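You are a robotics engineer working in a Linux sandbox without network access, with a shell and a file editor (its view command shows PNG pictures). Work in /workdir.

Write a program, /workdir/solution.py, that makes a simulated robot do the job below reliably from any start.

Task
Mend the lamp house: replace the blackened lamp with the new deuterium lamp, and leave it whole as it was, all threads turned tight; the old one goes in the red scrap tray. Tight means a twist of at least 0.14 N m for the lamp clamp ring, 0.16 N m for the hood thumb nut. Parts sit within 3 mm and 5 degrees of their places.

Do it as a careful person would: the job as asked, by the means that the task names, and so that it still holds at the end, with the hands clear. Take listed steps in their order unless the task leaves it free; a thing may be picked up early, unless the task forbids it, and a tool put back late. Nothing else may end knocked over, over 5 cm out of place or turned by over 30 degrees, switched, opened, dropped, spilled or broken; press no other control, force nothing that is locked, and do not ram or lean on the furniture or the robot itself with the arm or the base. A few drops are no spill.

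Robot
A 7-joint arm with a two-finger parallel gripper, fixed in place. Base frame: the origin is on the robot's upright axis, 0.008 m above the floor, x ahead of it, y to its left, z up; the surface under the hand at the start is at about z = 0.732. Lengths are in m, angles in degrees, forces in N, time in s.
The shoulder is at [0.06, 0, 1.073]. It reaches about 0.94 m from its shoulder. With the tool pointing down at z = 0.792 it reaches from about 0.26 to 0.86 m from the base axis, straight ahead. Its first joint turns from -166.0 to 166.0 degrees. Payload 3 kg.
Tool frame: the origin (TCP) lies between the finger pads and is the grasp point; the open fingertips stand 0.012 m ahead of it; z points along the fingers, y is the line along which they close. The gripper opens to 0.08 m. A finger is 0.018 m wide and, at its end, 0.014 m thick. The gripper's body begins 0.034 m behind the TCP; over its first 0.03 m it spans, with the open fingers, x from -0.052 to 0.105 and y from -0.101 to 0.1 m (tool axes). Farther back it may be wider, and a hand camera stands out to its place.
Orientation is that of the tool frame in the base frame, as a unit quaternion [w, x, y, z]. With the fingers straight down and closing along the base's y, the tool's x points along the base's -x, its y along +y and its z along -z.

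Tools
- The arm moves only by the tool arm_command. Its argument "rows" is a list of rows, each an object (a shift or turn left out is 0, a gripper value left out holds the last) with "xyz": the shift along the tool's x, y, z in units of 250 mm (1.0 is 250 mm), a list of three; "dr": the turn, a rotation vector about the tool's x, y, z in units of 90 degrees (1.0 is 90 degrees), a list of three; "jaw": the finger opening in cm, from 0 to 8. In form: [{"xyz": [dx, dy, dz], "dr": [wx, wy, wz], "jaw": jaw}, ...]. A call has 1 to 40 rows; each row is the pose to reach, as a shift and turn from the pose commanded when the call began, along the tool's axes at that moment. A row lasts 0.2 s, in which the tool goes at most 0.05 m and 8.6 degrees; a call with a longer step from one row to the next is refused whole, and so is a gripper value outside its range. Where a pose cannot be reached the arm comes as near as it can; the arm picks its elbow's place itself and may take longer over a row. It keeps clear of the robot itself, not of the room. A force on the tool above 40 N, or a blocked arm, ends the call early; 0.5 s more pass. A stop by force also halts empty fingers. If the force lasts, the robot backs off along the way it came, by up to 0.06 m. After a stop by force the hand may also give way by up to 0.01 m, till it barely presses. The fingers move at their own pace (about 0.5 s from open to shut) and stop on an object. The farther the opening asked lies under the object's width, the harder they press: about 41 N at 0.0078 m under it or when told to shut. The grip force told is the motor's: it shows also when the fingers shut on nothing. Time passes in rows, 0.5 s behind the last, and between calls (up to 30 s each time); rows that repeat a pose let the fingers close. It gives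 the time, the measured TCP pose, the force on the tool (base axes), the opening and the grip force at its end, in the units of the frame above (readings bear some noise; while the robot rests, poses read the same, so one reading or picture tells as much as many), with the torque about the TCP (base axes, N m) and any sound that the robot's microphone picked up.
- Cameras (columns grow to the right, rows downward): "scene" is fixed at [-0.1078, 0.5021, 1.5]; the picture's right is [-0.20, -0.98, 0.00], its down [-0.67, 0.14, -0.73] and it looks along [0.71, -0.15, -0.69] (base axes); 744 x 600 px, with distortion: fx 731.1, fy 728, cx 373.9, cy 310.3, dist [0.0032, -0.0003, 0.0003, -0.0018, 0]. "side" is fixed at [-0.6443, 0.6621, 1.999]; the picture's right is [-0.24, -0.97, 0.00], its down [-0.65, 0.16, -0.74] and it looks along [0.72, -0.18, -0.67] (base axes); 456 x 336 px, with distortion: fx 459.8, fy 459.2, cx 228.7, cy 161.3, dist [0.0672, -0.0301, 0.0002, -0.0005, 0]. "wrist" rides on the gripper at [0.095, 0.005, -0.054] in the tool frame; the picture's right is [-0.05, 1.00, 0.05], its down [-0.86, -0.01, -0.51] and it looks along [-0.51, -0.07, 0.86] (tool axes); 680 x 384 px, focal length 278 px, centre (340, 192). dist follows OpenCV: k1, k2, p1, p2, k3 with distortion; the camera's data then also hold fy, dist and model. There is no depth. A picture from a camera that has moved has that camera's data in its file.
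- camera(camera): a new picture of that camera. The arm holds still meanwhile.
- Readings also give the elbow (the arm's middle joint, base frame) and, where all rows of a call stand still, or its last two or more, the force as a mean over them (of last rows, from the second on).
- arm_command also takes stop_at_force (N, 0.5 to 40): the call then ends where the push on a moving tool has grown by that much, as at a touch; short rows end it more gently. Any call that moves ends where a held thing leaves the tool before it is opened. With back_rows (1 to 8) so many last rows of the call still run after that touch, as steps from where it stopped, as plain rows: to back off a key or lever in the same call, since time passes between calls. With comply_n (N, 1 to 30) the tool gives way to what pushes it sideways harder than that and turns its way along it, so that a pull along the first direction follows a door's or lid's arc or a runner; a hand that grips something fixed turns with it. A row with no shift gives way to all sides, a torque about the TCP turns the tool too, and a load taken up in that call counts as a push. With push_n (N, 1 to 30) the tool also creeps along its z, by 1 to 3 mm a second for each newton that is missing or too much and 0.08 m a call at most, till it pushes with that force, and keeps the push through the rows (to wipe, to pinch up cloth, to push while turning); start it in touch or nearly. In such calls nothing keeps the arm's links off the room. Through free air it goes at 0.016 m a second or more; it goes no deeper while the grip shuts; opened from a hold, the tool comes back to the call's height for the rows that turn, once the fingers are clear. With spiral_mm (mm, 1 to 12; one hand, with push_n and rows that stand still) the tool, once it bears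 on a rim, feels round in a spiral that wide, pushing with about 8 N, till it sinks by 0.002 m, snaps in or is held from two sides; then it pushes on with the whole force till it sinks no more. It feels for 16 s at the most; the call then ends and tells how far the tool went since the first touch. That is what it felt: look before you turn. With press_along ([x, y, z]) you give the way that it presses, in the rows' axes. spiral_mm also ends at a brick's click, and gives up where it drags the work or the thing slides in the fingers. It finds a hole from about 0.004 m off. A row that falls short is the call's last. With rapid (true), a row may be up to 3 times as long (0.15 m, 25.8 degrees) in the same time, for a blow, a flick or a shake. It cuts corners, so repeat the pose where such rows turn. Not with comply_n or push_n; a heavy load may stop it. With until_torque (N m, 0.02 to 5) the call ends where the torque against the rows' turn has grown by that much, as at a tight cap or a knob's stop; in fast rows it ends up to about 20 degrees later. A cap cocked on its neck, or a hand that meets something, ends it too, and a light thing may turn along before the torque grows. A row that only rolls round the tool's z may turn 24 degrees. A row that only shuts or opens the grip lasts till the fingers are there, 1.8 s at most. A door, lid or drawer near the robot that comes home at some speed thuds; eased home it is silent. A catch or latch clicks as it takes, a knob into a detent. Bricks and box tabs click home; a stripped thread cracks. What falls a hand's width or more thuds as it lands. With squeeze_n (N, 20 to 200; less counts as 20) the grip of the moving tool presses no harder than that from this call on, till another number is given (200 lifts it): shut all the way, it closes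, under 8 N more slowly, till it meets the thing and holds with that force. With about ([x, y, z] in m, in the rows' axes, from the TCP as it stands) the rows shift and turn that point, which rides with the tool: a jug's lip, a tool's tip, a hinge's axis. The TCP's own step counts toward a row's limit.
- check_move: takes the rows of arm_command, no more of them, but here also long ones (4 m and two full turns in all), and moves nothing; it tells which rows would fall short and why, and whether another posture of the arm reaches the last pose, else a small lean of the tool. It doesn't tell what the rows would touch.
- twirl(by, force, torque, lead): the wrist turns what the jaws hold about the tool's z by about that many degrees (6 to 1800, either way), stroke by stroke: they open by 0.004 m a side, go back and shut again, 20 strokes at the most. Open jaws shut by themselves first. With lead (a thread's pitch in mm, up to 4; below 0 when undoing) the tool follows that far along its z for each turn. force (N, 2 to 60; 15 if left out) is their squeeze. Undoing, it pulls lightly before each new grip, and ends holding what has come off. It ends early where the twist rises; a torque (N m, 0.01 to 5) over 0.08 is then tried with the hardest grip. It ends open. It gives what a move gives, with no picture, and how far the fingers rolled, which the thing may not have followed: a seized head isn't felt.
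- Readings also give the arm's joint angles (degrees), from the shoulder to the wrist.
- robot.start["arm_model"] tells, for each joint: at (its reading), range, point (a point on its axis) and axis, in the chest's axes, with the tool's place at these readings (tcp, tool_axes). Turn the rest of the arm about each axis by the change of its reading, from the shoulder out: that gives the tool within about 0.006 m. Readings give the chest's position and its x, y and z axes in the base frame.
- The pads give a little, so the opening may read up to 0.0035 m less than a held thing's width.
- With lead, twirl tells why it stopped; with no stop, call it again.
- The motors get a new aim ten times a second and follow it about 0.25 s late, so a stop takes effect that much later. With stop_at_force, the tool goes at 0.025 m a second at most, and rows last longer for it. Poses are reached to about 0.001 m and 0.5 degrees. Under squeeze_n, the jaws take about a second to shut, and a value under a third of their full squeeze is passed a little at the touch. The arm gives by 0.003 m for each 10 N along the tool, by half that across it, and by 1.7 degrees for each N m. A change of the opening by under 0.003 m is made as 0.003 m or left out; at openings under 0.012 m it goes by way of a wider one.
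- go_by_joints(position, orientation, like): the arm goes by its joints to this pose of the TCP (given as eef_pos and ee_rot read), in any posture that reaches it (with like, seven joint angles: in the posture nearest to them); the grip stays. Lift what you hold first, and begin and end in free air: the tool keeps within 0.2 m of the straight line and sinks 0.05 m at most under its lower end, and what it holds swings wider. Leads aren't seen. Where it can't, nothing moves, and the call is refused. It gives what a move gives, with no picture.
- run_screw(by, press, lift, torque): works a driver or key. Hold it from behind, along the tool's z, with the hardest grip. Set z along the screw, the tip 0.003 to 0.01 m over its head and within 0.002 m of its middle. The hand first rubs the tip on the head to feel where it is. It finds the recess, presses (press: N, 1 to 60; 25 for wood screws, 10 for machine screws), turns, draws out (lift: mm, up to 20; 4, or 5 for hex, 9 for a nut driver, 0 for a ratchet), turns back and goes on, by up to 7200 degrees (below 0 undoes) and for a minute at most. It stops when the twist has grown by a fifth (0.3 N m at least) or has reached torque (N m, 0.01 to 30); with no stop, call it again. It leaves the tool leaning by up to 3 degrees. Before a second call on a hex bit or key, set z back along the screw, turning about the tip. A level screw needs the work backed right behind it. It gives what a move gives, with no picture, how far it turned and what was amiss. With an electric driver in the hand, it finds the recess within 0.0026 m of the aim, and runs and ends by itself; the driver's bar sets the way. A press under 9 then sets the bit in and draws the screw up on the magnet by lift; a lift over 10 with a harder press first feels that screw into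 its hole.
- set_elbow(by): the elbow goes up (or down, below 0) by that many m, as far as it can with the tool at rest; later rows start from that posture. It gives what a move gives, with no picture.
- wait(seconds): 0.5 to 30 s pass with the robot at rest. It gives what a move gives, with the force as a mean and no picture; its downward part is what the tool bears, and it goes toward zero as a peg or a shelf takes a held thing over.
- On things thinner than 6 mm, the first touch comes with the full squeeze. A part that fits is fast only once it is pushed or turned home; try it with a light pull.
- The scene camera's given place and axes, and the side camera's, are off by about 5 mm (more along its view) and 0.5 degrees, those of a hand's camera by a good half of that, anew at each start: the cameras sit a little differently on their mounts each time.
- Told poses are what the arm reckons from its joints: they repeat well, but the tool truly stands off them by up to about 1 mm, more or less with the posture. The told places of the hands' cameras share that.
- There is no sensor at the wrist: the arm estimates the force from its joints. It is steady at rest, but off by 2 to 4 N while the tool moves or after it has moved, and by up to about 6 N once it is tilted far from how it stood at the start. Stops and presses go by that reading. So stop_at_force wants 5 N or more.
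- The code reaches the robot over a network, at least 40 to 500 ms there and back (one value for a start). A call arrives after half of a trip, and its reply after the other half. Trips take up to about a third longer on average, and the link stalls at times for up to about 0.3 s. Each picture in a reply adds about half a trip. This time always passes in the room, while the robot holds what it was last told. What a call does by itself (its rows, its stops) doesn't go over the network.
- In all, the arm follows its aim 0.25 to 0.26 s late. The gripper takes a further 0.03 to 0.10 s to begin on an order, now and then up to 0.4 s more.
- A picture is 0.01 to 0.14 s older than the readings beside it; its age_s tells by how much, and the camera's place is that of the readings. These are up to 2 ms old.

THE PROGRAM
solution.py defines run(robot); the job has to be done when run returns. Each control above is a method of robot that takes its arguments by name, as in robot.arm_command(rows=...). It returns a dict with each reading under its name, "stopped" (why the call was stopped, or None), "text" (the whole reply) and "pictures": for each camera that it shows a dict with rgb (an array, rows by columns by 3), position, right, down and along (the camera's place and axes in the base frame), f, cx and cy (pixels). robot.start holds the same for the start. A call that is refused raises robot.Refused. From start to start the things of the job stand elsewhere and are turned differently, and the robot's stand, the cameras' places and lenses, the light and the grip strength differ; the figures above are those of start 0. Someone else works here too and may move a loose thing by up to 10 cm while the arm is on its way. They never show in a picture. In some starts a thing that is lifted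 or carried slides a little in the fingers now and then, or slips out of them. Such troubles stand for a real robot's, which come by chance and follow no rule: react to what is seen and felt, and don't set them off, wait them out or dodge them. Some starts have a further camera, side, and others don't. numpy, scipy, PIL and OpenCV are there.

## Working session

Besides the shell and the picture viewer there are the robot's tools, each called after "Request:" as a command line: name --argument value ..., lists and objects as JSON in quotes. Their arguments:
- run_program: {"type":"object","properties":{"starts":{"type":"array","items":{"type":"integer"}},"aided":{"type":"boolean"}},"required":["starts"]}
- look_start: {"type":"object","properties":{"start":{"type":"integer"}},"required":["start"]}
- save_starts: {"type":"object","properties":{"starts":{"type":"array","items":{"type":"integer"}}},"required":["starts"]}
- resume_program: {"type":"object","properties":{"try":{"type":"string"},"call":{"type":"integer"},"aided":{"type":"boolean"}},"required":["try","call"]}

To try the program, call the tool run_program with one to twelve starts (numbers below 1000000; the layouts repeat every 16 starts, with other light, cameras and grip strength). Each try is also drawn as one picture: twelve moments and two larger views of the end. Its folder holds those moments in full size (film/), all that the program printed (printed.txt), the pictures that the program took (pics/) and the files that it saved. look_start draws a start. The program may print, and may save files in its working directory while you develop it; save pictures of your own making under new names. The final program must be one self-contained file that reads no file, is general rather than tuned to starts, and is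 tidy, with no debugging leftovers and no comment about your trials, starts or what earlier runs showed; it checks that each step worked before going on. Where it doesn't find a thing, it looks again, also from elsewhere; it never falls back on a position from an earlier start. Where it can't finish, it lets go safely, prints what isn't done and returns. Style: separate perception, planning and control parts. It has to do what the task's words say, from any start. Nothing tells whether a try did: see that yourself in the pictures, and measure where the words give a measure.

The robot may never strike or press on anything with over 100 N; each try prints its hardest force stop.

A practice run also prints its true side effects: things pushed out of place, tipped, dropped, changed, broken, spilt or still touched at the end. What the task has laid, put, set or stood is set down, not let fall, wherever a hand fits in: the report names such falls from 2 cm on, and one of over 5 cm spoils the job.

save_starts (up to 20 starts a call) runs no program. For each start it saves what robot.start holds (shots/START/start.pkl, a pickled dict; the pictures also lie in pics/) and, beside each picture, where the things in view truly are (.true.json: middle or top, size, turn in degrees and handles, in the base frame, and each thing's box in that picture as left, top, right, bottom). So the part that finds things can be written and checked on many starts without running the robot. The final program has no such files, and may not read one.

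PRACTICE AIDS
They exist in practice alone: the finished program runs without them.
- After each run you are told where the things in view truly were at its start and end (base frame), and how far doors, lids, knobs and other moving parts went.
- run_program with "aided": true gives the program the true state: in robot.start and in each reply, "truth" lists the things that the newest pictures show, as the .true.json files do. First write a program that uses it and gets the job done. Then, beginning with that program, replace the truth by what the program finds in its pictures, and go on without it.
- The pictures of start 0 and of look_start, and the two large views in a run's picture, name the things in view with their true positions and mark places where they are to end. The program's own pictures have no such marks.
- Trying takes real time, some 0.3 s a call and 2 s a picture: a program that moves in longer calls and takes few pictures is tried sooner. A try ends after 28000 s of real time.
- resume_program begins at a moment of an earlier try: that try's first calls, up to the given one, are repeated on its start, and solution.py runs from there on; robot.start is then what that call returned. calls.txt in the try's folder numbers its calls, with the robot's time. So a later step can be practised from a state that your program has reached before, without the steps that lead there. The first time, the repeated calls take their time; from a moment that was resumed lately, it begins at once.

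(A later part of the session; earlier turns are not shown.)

```bash
cd /workdir && cat dev/p6_job.py; cat dev/debug.py; cat dev/build.py
```

```text
# =============================================================================
# The job
# =============================================================================


class Job:
    def __init__(self, robot):
        self.arm = Arm(robot)
        self.sight = Sight(robot, self.arm)
        self.plan = Planner(self.sight, self.arm)

    def steps(self):
        covers = ["left nut", "right nut", "hood", "heat shield", "clamp ring"]
        return [("find the lamp house, the tray and the new lamp", self.survey),
                *[(f"take off the {name}", partial(self.take_off, name)) for name in covers],
                ("put the old lamp in the scrap tray", self.scrap),
                *[(f"fit the {name}", partial(self.put_on, name)) for name in ["new lamp", *covers[::-1]]],
                ("check the result", self.check)]

    def run(self):
        steps = self.steps()
        while steps and self.attempt(steps[0][1]):
            steps.pop(0)
        self.attempt(self.stand_clear)
        print("Not done: " + "; ".join(text for text, _ in steps) if steps else "The lamp house is mended.")

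    def attempt(self, step):
        """Do the step, beginning it anew after each mishap; whether it got done."""
        troubles, trouble = Counter(), None
        while troubles[str(trouble)] < getattr(trouble, "times", 2):
            try:
                self.free_hand()
                if isinstance(trouble, Moved):
                    self.find_house_again()
                step()
                return True
            except Exception as error:
                trouble = error
                troubles[str(trouble)] += 1
                print(f"Trouble: {trouble}.")
        return False

    # Moving and looking

    def travel(self, goal):
        self.arm.follow(self.plan.route(goal, self.arm.gap))

    def rise(self):
        """Draw the hand and its load out into free air."""
        arm = self.arm
        goal = self.plan.hover(arm.aim, arm.gap, arm.held, least=0)
        if length(goal.p - arm.aim.p) > 0 and arm.ease(goal):
            raise Mishap("the hand is caught on its way up")

    def look_from(self, tool):
        self.travel(tool)
        return self.sight.picture()

    def pictures_round(self, near):
        for tool in self.plan.lookouts(near):
            yield self.look_from(tool)
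            yield self.sight.picture("scene")

    def stand_clear(self):
        bearing, out, _, spin, _ = to_polar(self.arm.aim)
        self.travel(from_polar(bearing, min(out, 0.45), self.sight.level + 0.3, spin, 0))

    def survey(self):
        sight = self.sight
        sight.things.clear()
        overview = sight.picture("scene")
        for view in itertools.chain([overview], self.pictures_round(self.arm.pose.p)):
            if house := sight.find_house(view):
                break
        else:
            raise Mishap("the lamp house is nowhere to be seen")
        sight.level = house.pose.p[2]
        sight.note(house)
        sight.find_leaflet(view)
        views = [self.look_from(self.plan.viewpoint(house.pose.p, height, spin))
                 for height, spin in ((0.27, 0), (0.19, -85), (0.19, 5), (0.19, 95), (0.19, 185))]
        if sight.measure_house(views, house) < SEEN:
            raise Mishap("the lamp house does not look as it should")
        self.feel_height()
        sight.align_scene(overview)
        sight.find_leaflet(overview)
        for name, shape in (("tray", TRAY), ("holder", HOLDER), ("new lamp", NEW_LAMP)):
            thing = Thing(name, shape, house.pose, sight.things["base"].scale)
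            if finds := sight.finds(overview, thing):
                sight.note(finds[0][1])
            elif name != "holder":
                sight.lose(thing)
        sight.map_table([overview, *views])
        self.find_lost()

    def feel_height(self):
        """Touch the hood with the fingertips on either side of a nut, to learn the true height."""
        nut, hood = self.sight.things["left nut"], self.sight.things["hood"]
        point = at_height(nut.pose.p, self.sight.level + HOOD_TOP * hood.scale + 0.012)
        tool = tool_pose(point, min((spin_for(point, side * hood.pose.R[:, 1]) for side in (-1, 1)),
                                    key=lambda spin: abs(spin - np.mean(SPINS))))
        self.arm.open(0.038)
        self.travel(tool.shifted(0.04 * UP))
        self.arm.ease(tool.shifted(0.012 * UP))
        if not self.arm.ease(tool.shifted(-0.014 * UP), 0.0015) or abs(self.arm.pose.p[2] - point[2]) > 0.011:
            raise Mishap("the hood is not felt where it is seen")
        rise = self.arm.pose.p[2] - point[2]
        self.arm.shift(0.04 * UP)
        self.sight.correct_height(rise)

    def find_house_again(self):
        views = self.pictures_round(self.sight.things["base"].pose.p)
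        if not any(self.sight.follow_house(view, afar=True) for view in views):
            raise Moved("the lamp house is nowhere to be seen")

    def find_lost(self):
        for thing in list(self.sight.lost.values()):
            self.sight.note(self.look_for(thing).turned_like(thing))

    def look_for(self, thing):
        """Search the table, and then what stands on it, from one place after another."""
        sight, tried = self.sight, []
        for view in self.pictures_round(thing.middle):
            for guess in sight.guesses(view, thing):
                if all(length(guess.middle - place) > 0.01 for place in tried):
                    tried.append(guess.middle)
                    if found := self.inspect(guess):
                        return found
        raise Mishap(f"the {thing.name} is nowhere to be seen")

    def inspect(self, guess):
        """Look at a place closely from two sides; the thing that is there, or None."""
        spin = np.clip(spin_of(self.arm.aim), SPINS[0], SPINS[1])
        height = guess.top - self.sight.level + 0.05
        return self.sight.identify([self.look_from(self.plan.viewpoint(guess.middle, height, spin))
                                    for spin in (spin, spin + (100 if spin < 90 else -100))], guess)

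    def approach(self, name, choose):
        """Hover over a thing until it is seen where it is taken to be; the tool pose chosen for it."""
        sight, arm = self.sight, self.arm
        for _ in range(5):
            self.find_lost()
            thing = sight.things[name]
            if not (tool := choose(thing)):
                raise Mishap(f"there is no room for the hand at the {name}")
            gap = arm.gap if arm.held else 0.08
            view = self.look_from(self.plan.hover(tool, gap, arm.held, least=0.035))
            if arm.held:
                sight.follow_grip(view)
            sight.check(view, name)
            sight.refresh(view)
            if name in sight.things and (better := choose(sight.things[name])):
                if length(better.p - tool.p) < 0.004 and length(to_rotvec(better.R.T @ tool.R)) < 6:
                    return better
        raise Mishap(f"the {name} is not seen clearly")

    # Taking and putting

    def take_hold(self, name, target=None):
        sight, arm = self.sight, self.arm
        tool = self.approach(name, lambda thing: self.plan.grasp(thing, target))
        thing = sight.things[name]
        arm.send([Pose(tool.p + (arm.aim.p - tool.p) @ way_out(tool) * way_out(tool), tool.R), opening_for(thing, tool)])
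        if arm.ease(tool) and length(arm.pose.p - tool.p) > 0.002:
            raise Mishap(f"something is in the way of the fingers at the {name}")
        arm.shut(PARTS[name].squeeze)
        if abs(arm.gap - width_of(thing, tool)) > 0.005:
            raise Mishap(f"the fingers have not caught the {name}")
        return thing

    def pick(self, name, target=None):
        """Take the part, off its thread if it is on one, and lift it clear."""
        sight, arm = self.sight, self.arm
        thing = self.take_hold(name, target)
        if PARTS[name].thread and sight.in_house(thing):
            self.strokes(thing).undo()
            top = sight.level + PARTS[name].thread.top * thing.scale + 0.0035
            thing = thing.at(Pose(at_height(thing.pose.p, top), thing.pose.R))
        arm.held = gripped(thing, arm.pose)
        del sight.things[name]
        sight.learn_grip(sight.picture())
        self.rise()
        sight.follow_grip(sight.picture())

    def fetch(self, name, target):
        """Get the part into the hand, in a grasp with which it can be put at the target."""
        for _ in range(5):
            self.pick(name, target())
            if self.plan.placing(self.arm.held, target()):
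                return
            self.park()
        raise Mishap(f"the {name} cannot be turned the right way")

    def let_go(self, thing):
        """Leave the held part, which will then stand as given."""
        arm = self.arm
        self.sight.note(thing)
        arm.open(opening_for(arm.held, Pose()))
        self.rise()
        arm.open(0.08)

    def park(self):
        """Set the held part down at a free place on the table, or else on whatever is below."""
        sight, arm = self.sight, self.arm
        for _ in range(3):
            if not (tool := self.plan.parking(arm.held)):
                arm.land(arm.aim.shifted((sight.level - arm.load.bottom) * UP))
                return self.let_go(arm.load)
            view = self.look_from(self.plan.hover(tool, arm.gap, arm.held))
            sight.refresh(view)
            if not sight.follow_grip(view) and self.plan.clearance(tool.shifted(0.003 * UP), arm.gap, arm.held) >= 0:
                break
        if arm.land(tool) > 0.01:
            sight.table = sight.table[np.linalg.norm((sight.table - tool.p)[:, :2], axis=1) > 0.08]
            raise Mishap(f"the {arm.held.name} does not come to rest on the table")
        self.let_go(arm.load.settled(sight.level))

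    def free_hand(self):
        """Leave the hand empty and in free air, whatever it was doing."""
        arm = self.arm
        if arm.held:
            arm.held, load = None, arm.load
            arm.shut(PARTS[load.name].squeeze)
            if arm.gap < 0.008:
                self.sight.lose(load)
            else:
                arm.held = load.at(arm.pose.inverse() @ load.pose)
                self.rise()
                self.park()
        if arm.gap < 0.075:
            arm.open(min(0.08, arm.gap + 0.012))
            self.rise()
            arm.open(0.08)

    def strokes(self, part):
        """Prepare to turn the part, which the fingers hold on its thread."""
        arm = self.arm
        seat = self.sight.seated(part.name).pose.p
        gap, spin = arm.gap + 0.009, spin_of(arm.aim)
        lowest = self.plan.lifted(tool_pose(seat + PARTS[part.name].grip * part.scale * UP, spin), gap, 0.008)
        if not lowest:
            raise Mishap(f"there is no room to turn the {part.name}")
        point = at_height(seat, part.pose.p[2] + PARTS[part.name].grip * part.scale)
        return Strokes(arm, PARTS[part.name].thread, point, lowest.p[2], self.plan.sweep(lowest.p, gap, spin), gap)

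    def entry(self, name):
        """Where the part comes to rest when it is lowered into the house."""
        part, thread = self.sight.seated(name), PARTS[name].thread
        return Pose(at_height(part.pose.p, self.sight.level + thread.top * part.scale), part.pose.R) if thread else part.pose

    def insert(self, name):
        """Lower the held part into its seat or onto its thread, feeling round if it does not go at once."""
        arm = self.arm
        tool = self.carry_to("base", lambda: self.entry(name))
        rings = [turn("z", yaw)[:, 0] * radius for radius in (0.0012, 0.0024) for yaw in range(0, 360, 60)]
        for offset in [np.zeros(3), *rings]:
            goal = tool.shifted(offset)
            arm.send([Pose(at_height(goal.p, arm.aim.p[2]), goal.R)] * 2)
            if abs(arm.land(goal)) < 0.0022 and (not PARTS[name].thread or self.catches()):
                return
            arm.shift(0.004 * UP)
        raise Mishap(f"the {name} does not go home")

    def catches(self):
        """Give the held part a first turn about its own axis; whether the thread then holds it."""
        arm = self.arm
        start, axis = arm.aim, Pose(arm.load.pose.p)
        strokes = self.strokes(arm.load)
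        way = [axis @ Pose(R=turn("z", -angle)) @ axis.inverse() @ start
               for angle in np.linspace(0, min(90, spin_of(start) - strokes.low), 8)]
        loose = strokes.comes_off(way)
        arm.send([pose.shifted(0.0035 * UP) for pose in way[::-1]] if loose else way[-1:], rapid=True)
        return not loose

    def carry_to(self, name, target):
        """Bring the held part over the named thing; the tool pose that puts it at the target."""
        return self.approach(name, lambda _: self.plan.placing(self.arm.held, target()))

    # The steps

    def take_off(self, name):
        self.pick(name)
        self.park()

    def tray_floor(self):
        return self.sight.things["tray"].pose.shifted(TRAY_FLOOR * UP)

    def scrap(self):
        self.find_lost()
        self.fetch("old lamp", self.tray_floor)
        if abs(self.arm.land(self.carry_to("tray", self.tray_floor))) > 0.008:
            raise Mishap("the old lamp does not come to rest in the tray")
        self.let_go(self.arm.load)
        if not self.is_scrapped(self.look_from(self.plan.hover(self.arm.aim, 0.08, least=0.01))):
            raise Mishap("the old lamp is not seen in the tray")

    def is_scrapped(self, view):
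        self.sight.refresh(view)
        self.sight.check(view, "old lamp")
        self.find_lost()
        return self.sight.in_tray(self.sight.things["old lamp"])

    def put_on(self, name):
        sight, arm, thread = self.sight, self.arm, PARTS[name].thread
        self.find_lost()
        if not sight.in_house(sight.things[name]):
            self.fetch(name, lambda: self.entry(name))
            self.insert(name)
            part = arm.load
        elif thread:
            part = self.take_hold(name)
        if thread:
            arm.held = None
            sight.note(sight.seated(name))
            self.strokes(part).tighten((part.pose.p[2] - sight.seated(name).pose.p[2]) / thread.pitch * 360)
            self.free_hand()
        elif arm.held:
            self.let_go(sight.seated(name).turned_like(part))
        sight.check(self.look_from(self.plan.hover(arm.aim, 0.08, least=0.01)), name)
        if name in sight.lost or not sight.in_house(sight.things[name]):
            raise Mishap(f"the {name} is not seen in its seat")

    def check(self):
        sight = self.sight
        self.find_lost()
        if not self.is_scrapped(self.look_from(self.plan.viewpoint(sight.things["tray"].pose.p, 0.15, 0))):
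            self.scrap()
        view = self.look_from(self.plan.viewpoint(sight.things["base"].pose.p, 0.19, 0))
        for name in ("hood", "left nut", "right nut"):
            sight.check(view, name)
            if name in sight.lost or not sight.in_house(sight.things[name]):
                self.put_on(name)


def run(robot):
    Job(robot).run()


# ---------------------------------------------------------------- development only
import pickle, time, base64, traceback
def _f(v, n=1): return '[' + ' '.join(f'{a:.{n}f}' for a in v) + ']'
_L = {'n': 0, 'clock': 0, 'job': None}
_logf = open('log.txt', 'w')
def _log(*a): print(f"[{_L['n']} t={_L['clock']:.0f}]", *a, file=_logf, flush=True)
def _d(t):
    if isinstance(t, Thing): return f"{t.name}@{_f(t.pose.p * 1e3)} yaw={t.pose.yaw:.1f} tilt={t.pose.tilt:.1f}"
    if isinstance(t, Pose): return f"{_f(t.p * 1e3)} spin={spin_of(t):.0f} tilt={tilt_of(t):.0f}"
    if isinstance(t, (list, tuple)): return '(' + ', '.join(_d(x) for x in t[:4]) + ')'
    if isinstance(t, float): return f"{t:.4f}"
    return '' if isinstance(t, View) or callable(t) else str(t)
def _trace(cls, *names):
    for n in names:
        def w(self, *a, _o=getattr(cls, n), _n=n, **k):
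            t = time.process_time()
            try: r = _o(self, *a, **k)
            except Mishap as m:
                _log(' ', _n, *map(_d, a), 'MISHAP', m); raise
            _log(' ', _n, *map(_d, a), '->', _d(r), f'cpu={time.process_time() - t:.1f}') if not (_n == 'follow_grip' and not r or _n == 'follow_house' and r) else 0; return r
        setattr(cls, n, w)
_read = Arm.read
def _read2(self, r):
    _read(self, r); _L['clock'] = r['clock']; _L['reply'] = r; _L['n'] += 1
Arm.read = _read2
_send = Arm.send
def _send2(self, steps, **o):
    try: _send(self, steps, **o)
    finally:
        r = _L['reply']
        _log('    .', len(steps), {k: v for k, v in o.items() if k != 'rapid'} or '', _d(self.pose), 'e=' + _f((self.pose.p - self.aim.p) * 1e3), 'F=' + _f(r['wrist_force']), f"Mz={self.twist} gap={self.gap * 1e3:.1f} g={r['grip_force']}", (self.stopped or '')[:70], _f(r['joint angles'], 0) if abs(tilt_of(self.pose)) > 5 else '')
Arm.send = _send2
_pic = Sight.picture
def _pic2(self, camera='wrist'):
    rb = self.robot
    class _R:
        def camera(_, **k):
            _L['cam'] = rb.camera(**k); return _L['cam']
    self.robot = _R()
    try: v = _pic(self, camera)
    finally: self.robot = rb
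    _L['n'] += 1; T = _L['cam'].get('truth') or []
    if isinstance(T, dict): T = T.get('things') or [t for x in T.values() if isinstance(x, (list, dict)) for t in (x['things'] if isinstance(x, dict) else x)]
    _CTX.append(dict(n=_L['n'], camera=camera, pose=(self.arm.pose.p, self.arm.pose.R), hand=(v.hand.pose.p, v.hand.pose.R), gap=self.arm.gap, held=self.arm.held and _pack(self.arm.held), things=[_pack(t) for t in self.things.values()], lost=[_pack(t) for t in self.lost.values()], mounts={k: m.copy() for k, m in self.mounts.items()}, level=self.level, truth=T, table=self.table if len(_CTX) % 10 == 9 else None))
    pickle.dump(_CTX, open('ctx.pkl', 'wb'))
    mine = [*self.things.values(), *([self.arm.load] if self.arm.held else [])]; out = []
    for t in T:
        key = _NAMES.get(t.get('name')); c = [m for m in mine if key and m.name.endswith(key)]
        if c and 'centre' in t and key != 'hood':
            m = min(c, key=lambda m: length(m.middle - t['centre'])); e = (np.array(t['centre']) - m.middle) * 1e3
            if length(e) > 2.5 or abs(t.get('tilt', 0) - m.pose.tilt) > 2.5 or (self.arm.held and m.name == self.arm.held.name): out.append(f"{m.name}:true-est={_f(e, 0)} tilt {t.get('tilt')}/{m.pose.tilt:.0f}")
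    _log('    PIC', len(_CTX) - 1, camera, *out); return v
_CTX = []
_NAMES = {'hood thumb nut': 'nut', 'lamp hood': 'hood', 'new deuterium lamp': 'new lamp', 'blackened lamp': 'old lamp', 'lamp clamp ring': 'ring', 'heat shield': 'shield', 'lamp heat shield': 'shield'}
Sight.picture = _pic2
_bf = best_fit
def best_fit(views, guesses, freedom, others, **o):
    guesses = list(guesses); r = _bf(views, guesses, freedom, others, **o); who = traceback.extract_stack(limit=2)[0].name
    if r[1] is not None and who != 'finds': _log('     fit', who, f'{r[0]:.2f}', r[1].name, 'd=' + _f((r[1].pose.p - guesses[0].pose.p) * 1e3), _f(to_rotvec(r[1].pose.R @ guesses[0].pose.R.T)))
    return r
_trace(Job, 'take_hold', 'park', 'insert', 'catches', 'look_for', 'inspect', 'approach', 'pick')
_trace(Arm, 'land'); _trace(Strokes, 'undo', 'tighten'); _trace(Planner, 'grasp', 'parking', 'sweep')
_trace(Sight, 'finds', 'follow_grip', 'follow_house', 'measure_house', 'correct_height', 'lose', 'find_house')
SHAPES = {k: v for k, v in list(globals().items()) if isinstance(v, Shape)}
def _pack(t): return (t.name, [k for k, v in SHAPES.items() if v is t.shape][0], t.pose.p.tolist(), t.pose.R.tolist(), float(t.scale))
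def _unpack(t): return Thing(t[0], SHAPES[t[1]], Pose(t[2], t[3]), t[4])
_steps = Job.steps
def _steps2(self):
    S = self.sight; first = 0
    if STATE:
        d = pickle.loads(base64.b64decode(STATE)); first = d['i']; _L['n'] = d['n']
        S.mounts = {k: np.array(v) for k, v in d['mounts'].items()}; S.level = d['level']; S.table = np.array(d['table']); self.arm.aim = Pose(*d['aim'])
        for t in d['things']: S.note(_unpack(t))
    else: _L['n'] = 0
    seen = set()
    def wrap_step(i, text, fn):
        def g():
            _log('STEP', i, text)
            if i not in seen:
                seen.add(i); print(f"{i}@{_L['n']}/{_L['clock']:.0f}s", end=' ')
                pickle.dump(dict(i=i, n=_L['n'], mounts={k: v.tolist() for k, v in S.mounts.items()}, level=float(S.level), table=np.round(S.table, 5).tolist(), aim=(self.arm.aim.p.tolist(), self.arm.aim.R.tolist()), things=[_pack(t) for t in S.things.values()]), open(f'state{i}.pkl', 'wb'))
                if i == 1: _log('mount', _f(S.mounts['wrist'][:3] * 1e3), _f(S.mounts['wrist'][3:], 2), S.level, S.things['base'].scale, *map(_d, S.things.values()))
                HOOK(self, i)
            try: fn()
            except Exception as e:
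                if not isinstance(e, Mishap): print(traceback.format_exc()[-700:]); _log(traceback.format_exc())
                raise
        return text, g
    return [wrap_step(i, *s) for i, s in enumerate(_steps(self))][first:LAST]
Job.steps = _steps2
def HOOK(job, i): pass
# build.py final | build.py dev [last=N] [state=runs/X/stateN.pkl] [hook=file]
import sys,glob,base64,pickle
o=dict(a.split('=') for a in sys.argv[2:])
s=''.join(open(f).read() for f in sorted(glob.glob('/workdir/dev/p[0-9]_*.py')))
if sys.argv[1]=='dev':
    st=open(o['state'],'rb').read() if 'state' in o else None
    if st: print('resume at call',pickle.loads(st)['n'])
    s+=open('/workdir/dev/debug.py').read()+f"LAST = {o.get('last')}\nSTATE = {st and base64.b64encode(st)!r}\n"
    if 'hook' in o: s+=open(o['hook']).read()
open('/workdir/solution.py','w').write(s); compile(s,'solution.py','exec'); print(s.count('\n'),'lines')
```

```bash
cd /workdir && cat dev/p2_percept.py
```

```text
# =============================================================================
# Perception
# =============================================================================

MOUNT_ERROR = np.array([0.003, 0.003, 0.003, 0.3, 0.3, 0.3])
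SEEN = 0.55

# Freedoms of a fit: standard deviations of the three shifts and the three turns.
SLIDING = (0.01, 0.01, 0, 0, 0, 10)
LEVEL = (0.01, 0.01, 0.004, 0, 0, 10)
ON_AXIS = (0.0003, 0.0003, 0.003, 0, 0, 1)
LOOSE = (0.01, 0.01, 0.004, 4, 4, 10)
ALONG_FINGERS = (0.0001, 0.0003, 0.003, 0, 0, 0.1)
BETWEEN_FINGERS = (0.003, 0.0003, 0.002, 0.3, 4, 0.5)

Edges = namedtuple("Edges", "points pixels normals weights share")


class View:
    """A picture with its camera. `hand` is the gripper as it stood then."""

    BINS = 8

    def __init__(self, picture):
        self.rgb = np.asarray(picture["rgb"], np.uint8)
        self.size = np.array(self.rgb.shape[1::-1])
        self.focal = np.array([picture["f"], picture.get("fy", picture["f"])], float)
        self.centre = np.array([picture["cx"], picture["cy"]], float) - 0.5
        self.dist = np.array(picture["dist"], float) if picture.get("dist") is not None else np.zeros(5)
        axes = np.array([picture["right"], picture["down"], picture["along"]], float).T
        self.told = Pose(picture["position"], Rotation.from_matrix(axes).as_matrix())
        self.pose = self.told
        self.hand = None
        self._responses = {}

    def mount(self, error):
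        """Correct the camera's place by a shift and a turn in its own axes."""
        self.pose = self.told @ Pose(error[:3], from_rotvec(error[3:]))
        return self

    def project(self, points):
        local = self.pose.local(points)
        xy = np.clip(local[..., :2] / np.maximum(local[..., 2:], 1e-3), -3, 3)
        if self.dist.any():
            k1, k2, p1, p2, k3 = self.dist
            x, y = xy[..., 0], xy[..., 1]
            r2 = np.minimum(x * x + y * y, 1.0)
            radial = 1 + r2 * (k1 + r2 * (k2 + r2 * k3))
            xy = np.stack([x * radial + 2 * p1 * x * y + p2 * (r2 + 2 * x * x),
                           y * radial + 2 * p2 * x * y + p1 * (r2 + 2 * y * y)], -1)
        return xy * self.focal + self.centre

    def on_plane(self, pixels, z):
        """Where the rays through these pixels meet the level plane at height z."""
        xy = ((np.asarray(pixels, float) - self.centre) / self.focal).reshape(-1, 1, 2)
        xy = cv2.undistortPoints(xy, np.eye(3), self.dist)[:, 0]
        rays = np.column_stack([xy, np.ones(len(xy))]) @ self.pose.R.T
        return self.pose.p + rays * (z - self.pose.p[2]) / np.minimum(rays[:, 2:], -1e-3)

    def shows(self, pixels, border=3):
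        return np.all((pixels >= border) & (pixels <= self.size - 1 - border), axis=-1)

    def pixel_size(self, point):
        return max(self.pose.local(point)[2], 0.02) / self.focal[0]

    @staticmethod
    def sample(image, pixels):
        pixels = pixels.astype(np.float32)
        return cv2.remap(image, pixels[..., 0], pixels[..., 1], cv2.INTER_LINEAR, borderMode=cv2.BORDER_REPLICATE)

    @cached_property
    def smooth(self):
        return cv2.GaussianBlur(self.rgb.astype(np.float32), (0, 0), 0.7)

    @cached_property
    def hsv(self):
        return cv2.cvtColor(cv2.GaussianBlur(self.smooth, (0, 0), 0.8) / 255, cv2.COLOR_RGB2HSV)

    def coloured(self, colour):
        hue, leeway, saturation = colour
        return (np.abs(wrap(self.hsv[..., 0] - hue)) < leeway) & (self.hsv[..., 1] > saturation)

    @cached_property
    def dark(self):
        """A mask of the wide dark areas, such as the bare table."""
        grey = self.smooth.mean(2).astype(np.uint8)
        mask = cv2.threshold(grey, 0, 1, cv2.THRESH_BINARY_INV | cv2.THRESH_OTSU)[1]
        return cv2.morphologyEx(mask, cv2.MORPH_OPEN, np.ones((13, 13), np.uint8)) > 0

    @cached_property
    def tensor(self):
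        """Per pixel: the colour gradient's xx, xy and yy, and the slope of a faint edge there."""
        gx = cv2.Sobel(self.smooth, cv2.CV_32F, 1, 0, scale=1 / 8)
        gy = cv2.Sobel(self.smooth, cv2.CV_32F, 0, 1, scale=1 / 8)
        xx, xy, yy = (gx * gx).mean(2), (gx * gy).mean(2), (gy * gy).mean(2)
        grain = np.sqrt(np.percentile(xx + yy, 35))
        return np.dstack([xx, xy, yy, 0.8 * grain + 0.012 * self.smooth.mean(2) + 0.2]).astype(np.float32)

    @cached_property
    def sharp(self):
        """A mask of the pixels on clear edges."""
        xx, _, yy, faint = np.moveaxis(self.tensor, -1, 0)
        return np.sqrt(xx + yy) > 2.5 * faint

    @staticmethod
    def slopes(tensor, nx, ny):
        """The slope across an edge with this normal, and how edge-like it is (0 to 1)."""
        xx, xy, yy, faint = np.moveaxis(tensor, -1, 0)
        across = np.maximum(xx * nx * nx + 2 * xy * nx * ny + yy * ny * ny, 0)
        excess = np.maximum(np.sqrt(across) - 1.5 * np.sqrt(np.maximum(xx + yy - across, 0)), 0) / faint
        return np.sqrt(across), excess ** 2 / (1 + excess ** 2)

    def profiles(self, edges, offsets):
        pixels = edges.pixels[:, None] + offsets[None, :, None] * edges.normals[:, None]
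        return self.slopes(self.sample(self.tensor, pixels), edges.normals[:, :1], edges.normals[:, 1:])

    def responses(self, reach):
        """For each direction: how edge-like the picture is within `reach` pixels."""
        if reach not in self._responses:
            calm = cv2.GaussianBlur(self.tensor, (0, 0), 0.8)
            self._responses[reach] = np.array([
                cv2.blur(grown(self.slopes(calm, np.cos(a), np.sin(a))[1], reach), (3, 3))
                for a in np.arange(self.BINS) * np.pi / self.BINS])
        return self._responses[reach]

    def edges(self, thing, others=None):
        """The thing's edges in this picture. With `others`, only those that are in plain view."""
        points, tangents, weights = thing.outline(self.pose.p)
        pixels = self.project(points)
        along = self.project(points + 1e-4 * tangents) - pixels
        stretch = np.linalg.norm(along, axis=1) + 1e-9
        normals = along[:, ::-1] * [-1, 1] / stretch[:, None]
        weights = weights * np.minimum(stretch * self.pixel_size(thing.middle) / 1e-4, 1)
        seen = np.ones(len(points), bool)
        if others is not None:
            seen = self.shows(pixels)
            nearer = points + 0.015 * (self.pose.p - points)
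            for other in others:
                if other.name != thing.name:
                    seen &= ~other.blocks(nearer, self.pose.p, 0.0008)
            if self.hand is not None:
                seen &= ~self.hand.blocks(points, self.pose.p, 0.001)
        return Edges(points[seen], pixels[seen], normals[seen], weights[seen],
                     weights[seen].sum() / (weights.sum() + 1e-9))

    def cover(self, things, grow=3):
        """A mask of the pixels that these things take up."""
        mask = np.zeros(self.rgb.shape[:2], np.uint8)
        for thing in things:
            for solid in thing.shape.solids:
                points = thing.pose.apply(solid.surface(0.02) * thing.scale)
                points = points[self.pose.local(points)[:, 2] > 0.01]
                if len(points):
                    cv2.fillConvexPoly(mask, cv2.convexHull(np.round(self.project(points)).astype(np.int32)), 1)
        return grown(mask, grow) > 0

    def lines(self, things, grow=2):
        """A mask of the pixels on the edges of these things."""
        mask = np.zeros(self.rgb.shape[:2], np.uint8)
        for thing in things:
            x, y = np.round(self.edges(thing, things).pixels).astype(int).T
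            mask[y, x] = 1
        return grown(mask, grow) > 0


def grown(image, pixels):
    return cv2.dilate(image.astype(np.float32), np.ones((2 * pixels + 1, 2 * pixels + 1), np.uint8))


def match(view, thing, others):
    """How well the picture bears out the thing's edges and colour, from 0 to 1."""
    edges = view.edges(thing, others)
    if len(edges.points) < 8:
        return 0.0
    found = view.profiles(edges, np.linspace(-1, 1, 5))[1].max(1)
    score = np.average(found, weights=edges.weights + 1e-9) * min(1, max(edges.share / 0.3, len(found) / 60))
    if thing.shape.colour:
        score *= min(1, view.coloured(thing.shape.colour)[view.cover([thing], 0)].mean() / 0.1)
    return float(score)


def nearest_edges(view, edges, reach):
    """Along each normal: the offset in pixels of the likeliest edge, and its strength."""
    step = 0.5
    offsets = np.arange(-reach, reach + step / 2, step)
    slope, strength = view.profiles(edges, offsets)
    slope = cv2.GaussianBlur(slope, (5, 1), 0.9)
    peak = np.zeros(slope.shape, bool)
    peak[:, 1:-1] = (slope[:, 1:-1] >= slope[:, :-2]) & (slope[:, 1:-1] > slope[:, 2:])
    merit = peak * strength * np.sqrt(slope) * np.exp(-0.5 * (offsets / (0.6 * reach)) ** 2)
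    best = np.clip(merit.argmax(1), 1, len(offsets) - 2)
    rows = np.arange(len(best))
    before, top, after = slope[rows, best - 1], slope[rows, best], slope[rows, best + 1]
    between = np.clip(0.5 * (after - before) / np.maximum(2 * top - before - after, 1e-6), -1, 1)
    return offsets[best] + step * between, (peak * strength)[rows, best]


def fit(views, things, freedoms, others=(), reaches=(5, 4, 3, 2, 2), axes=np.eye(3), scale=0.0, mount=None):
    """Move the things until their edges lie on those in the pictures.

    A freedom gives how far a thing may shift along and turn about `axes` (six
    standard deviations; 0 holds it). `scale` does that for their common size.
    With `mount`, the hand camera's mounting error is fitted too, and returned.
    """
    sigma = np.concatenate([*freedoms, [scale], MOUNT_ERROR if mount is not None else np.zeros(6)])
    total = np.zeros(len(sigma))
    if mount is not None:
        total[-6:] = mount / MOUNT_ERROR
        views = [view.mount(mount) for view in views]
    degree = np.pi / 180
    for reach in reaches:
        rows, offsets, weights = [], [], []
        for view, (k, thing) in itertools.product(views, enumerate(things)):
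            edges = view.edges(thing, [*things, *others])
            if len(edges.points) < 6:
                continue
            offset, strength = nearest_edges(view, edges, reach)
            pull = np.stack([np.sum((view.project(edges.points + 1e-5 * e) - edges.pixels) * edges.normals, 1)
                             for e in np.eye(3)], 1) / 1e-5
            row = np.zeros((len(offset), len(sigma)))
            row[:, 6 * k:6 * k + 3] = pull @ axes
            row[:, 6 * k + 3:6 * k + 6] = np.cross(edges.points - thing.middle, pull) @ axes * degree
            row[:, -7] = np.sum((edges.points - thing.pose.p) * pull, 1)
            row[:, -6:-3] = -pull @ view.pose.R
            row[:, -3:] = -np.cross(edges.points - view.pose.p, pull) @ view.pose.R * degree
            rows.append(row * sigma)
            offsets.append(offset)
            weights.append(strength * edges.weights)
        if not rows:
            break
        rows, offsets, weights = np.vstack(rows), np.concatenate(offsets), np.concatenate(weights)
        change = np.zeros(len(sigma))
        for tolerance in reach * np.array([1.0, 0.5, 0.3, 0.25]):
            trust = weights / (1 + ((offsets - rows @ change) / tolerance) ** 2)
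            change = np.linalg.solve(rows.T @ (rows * trust[:, None]) + np.eye(len(sigma)),
                                     rows.T @ (trust * offsets) - total)
        total += change
        change *= sigma
        for k, thing in enumerate(things):
            shift, spin = axes @ change[6 * k:6 * k + 3], from_rotvec(axes @ change[6 * k + 3:6 * k + 6])
            thing.pose = Pose(thing.middle + shift + spin @ (thing.pose.p - thing.middle), spin @ thing.pose.R)
            thing.scale *= 1 + change[-7]
        if mount is not None:
            mount = total[-6:] * MOUNT_ERROR
            views = [view.mount(mount) for view in views]
    return mount
```

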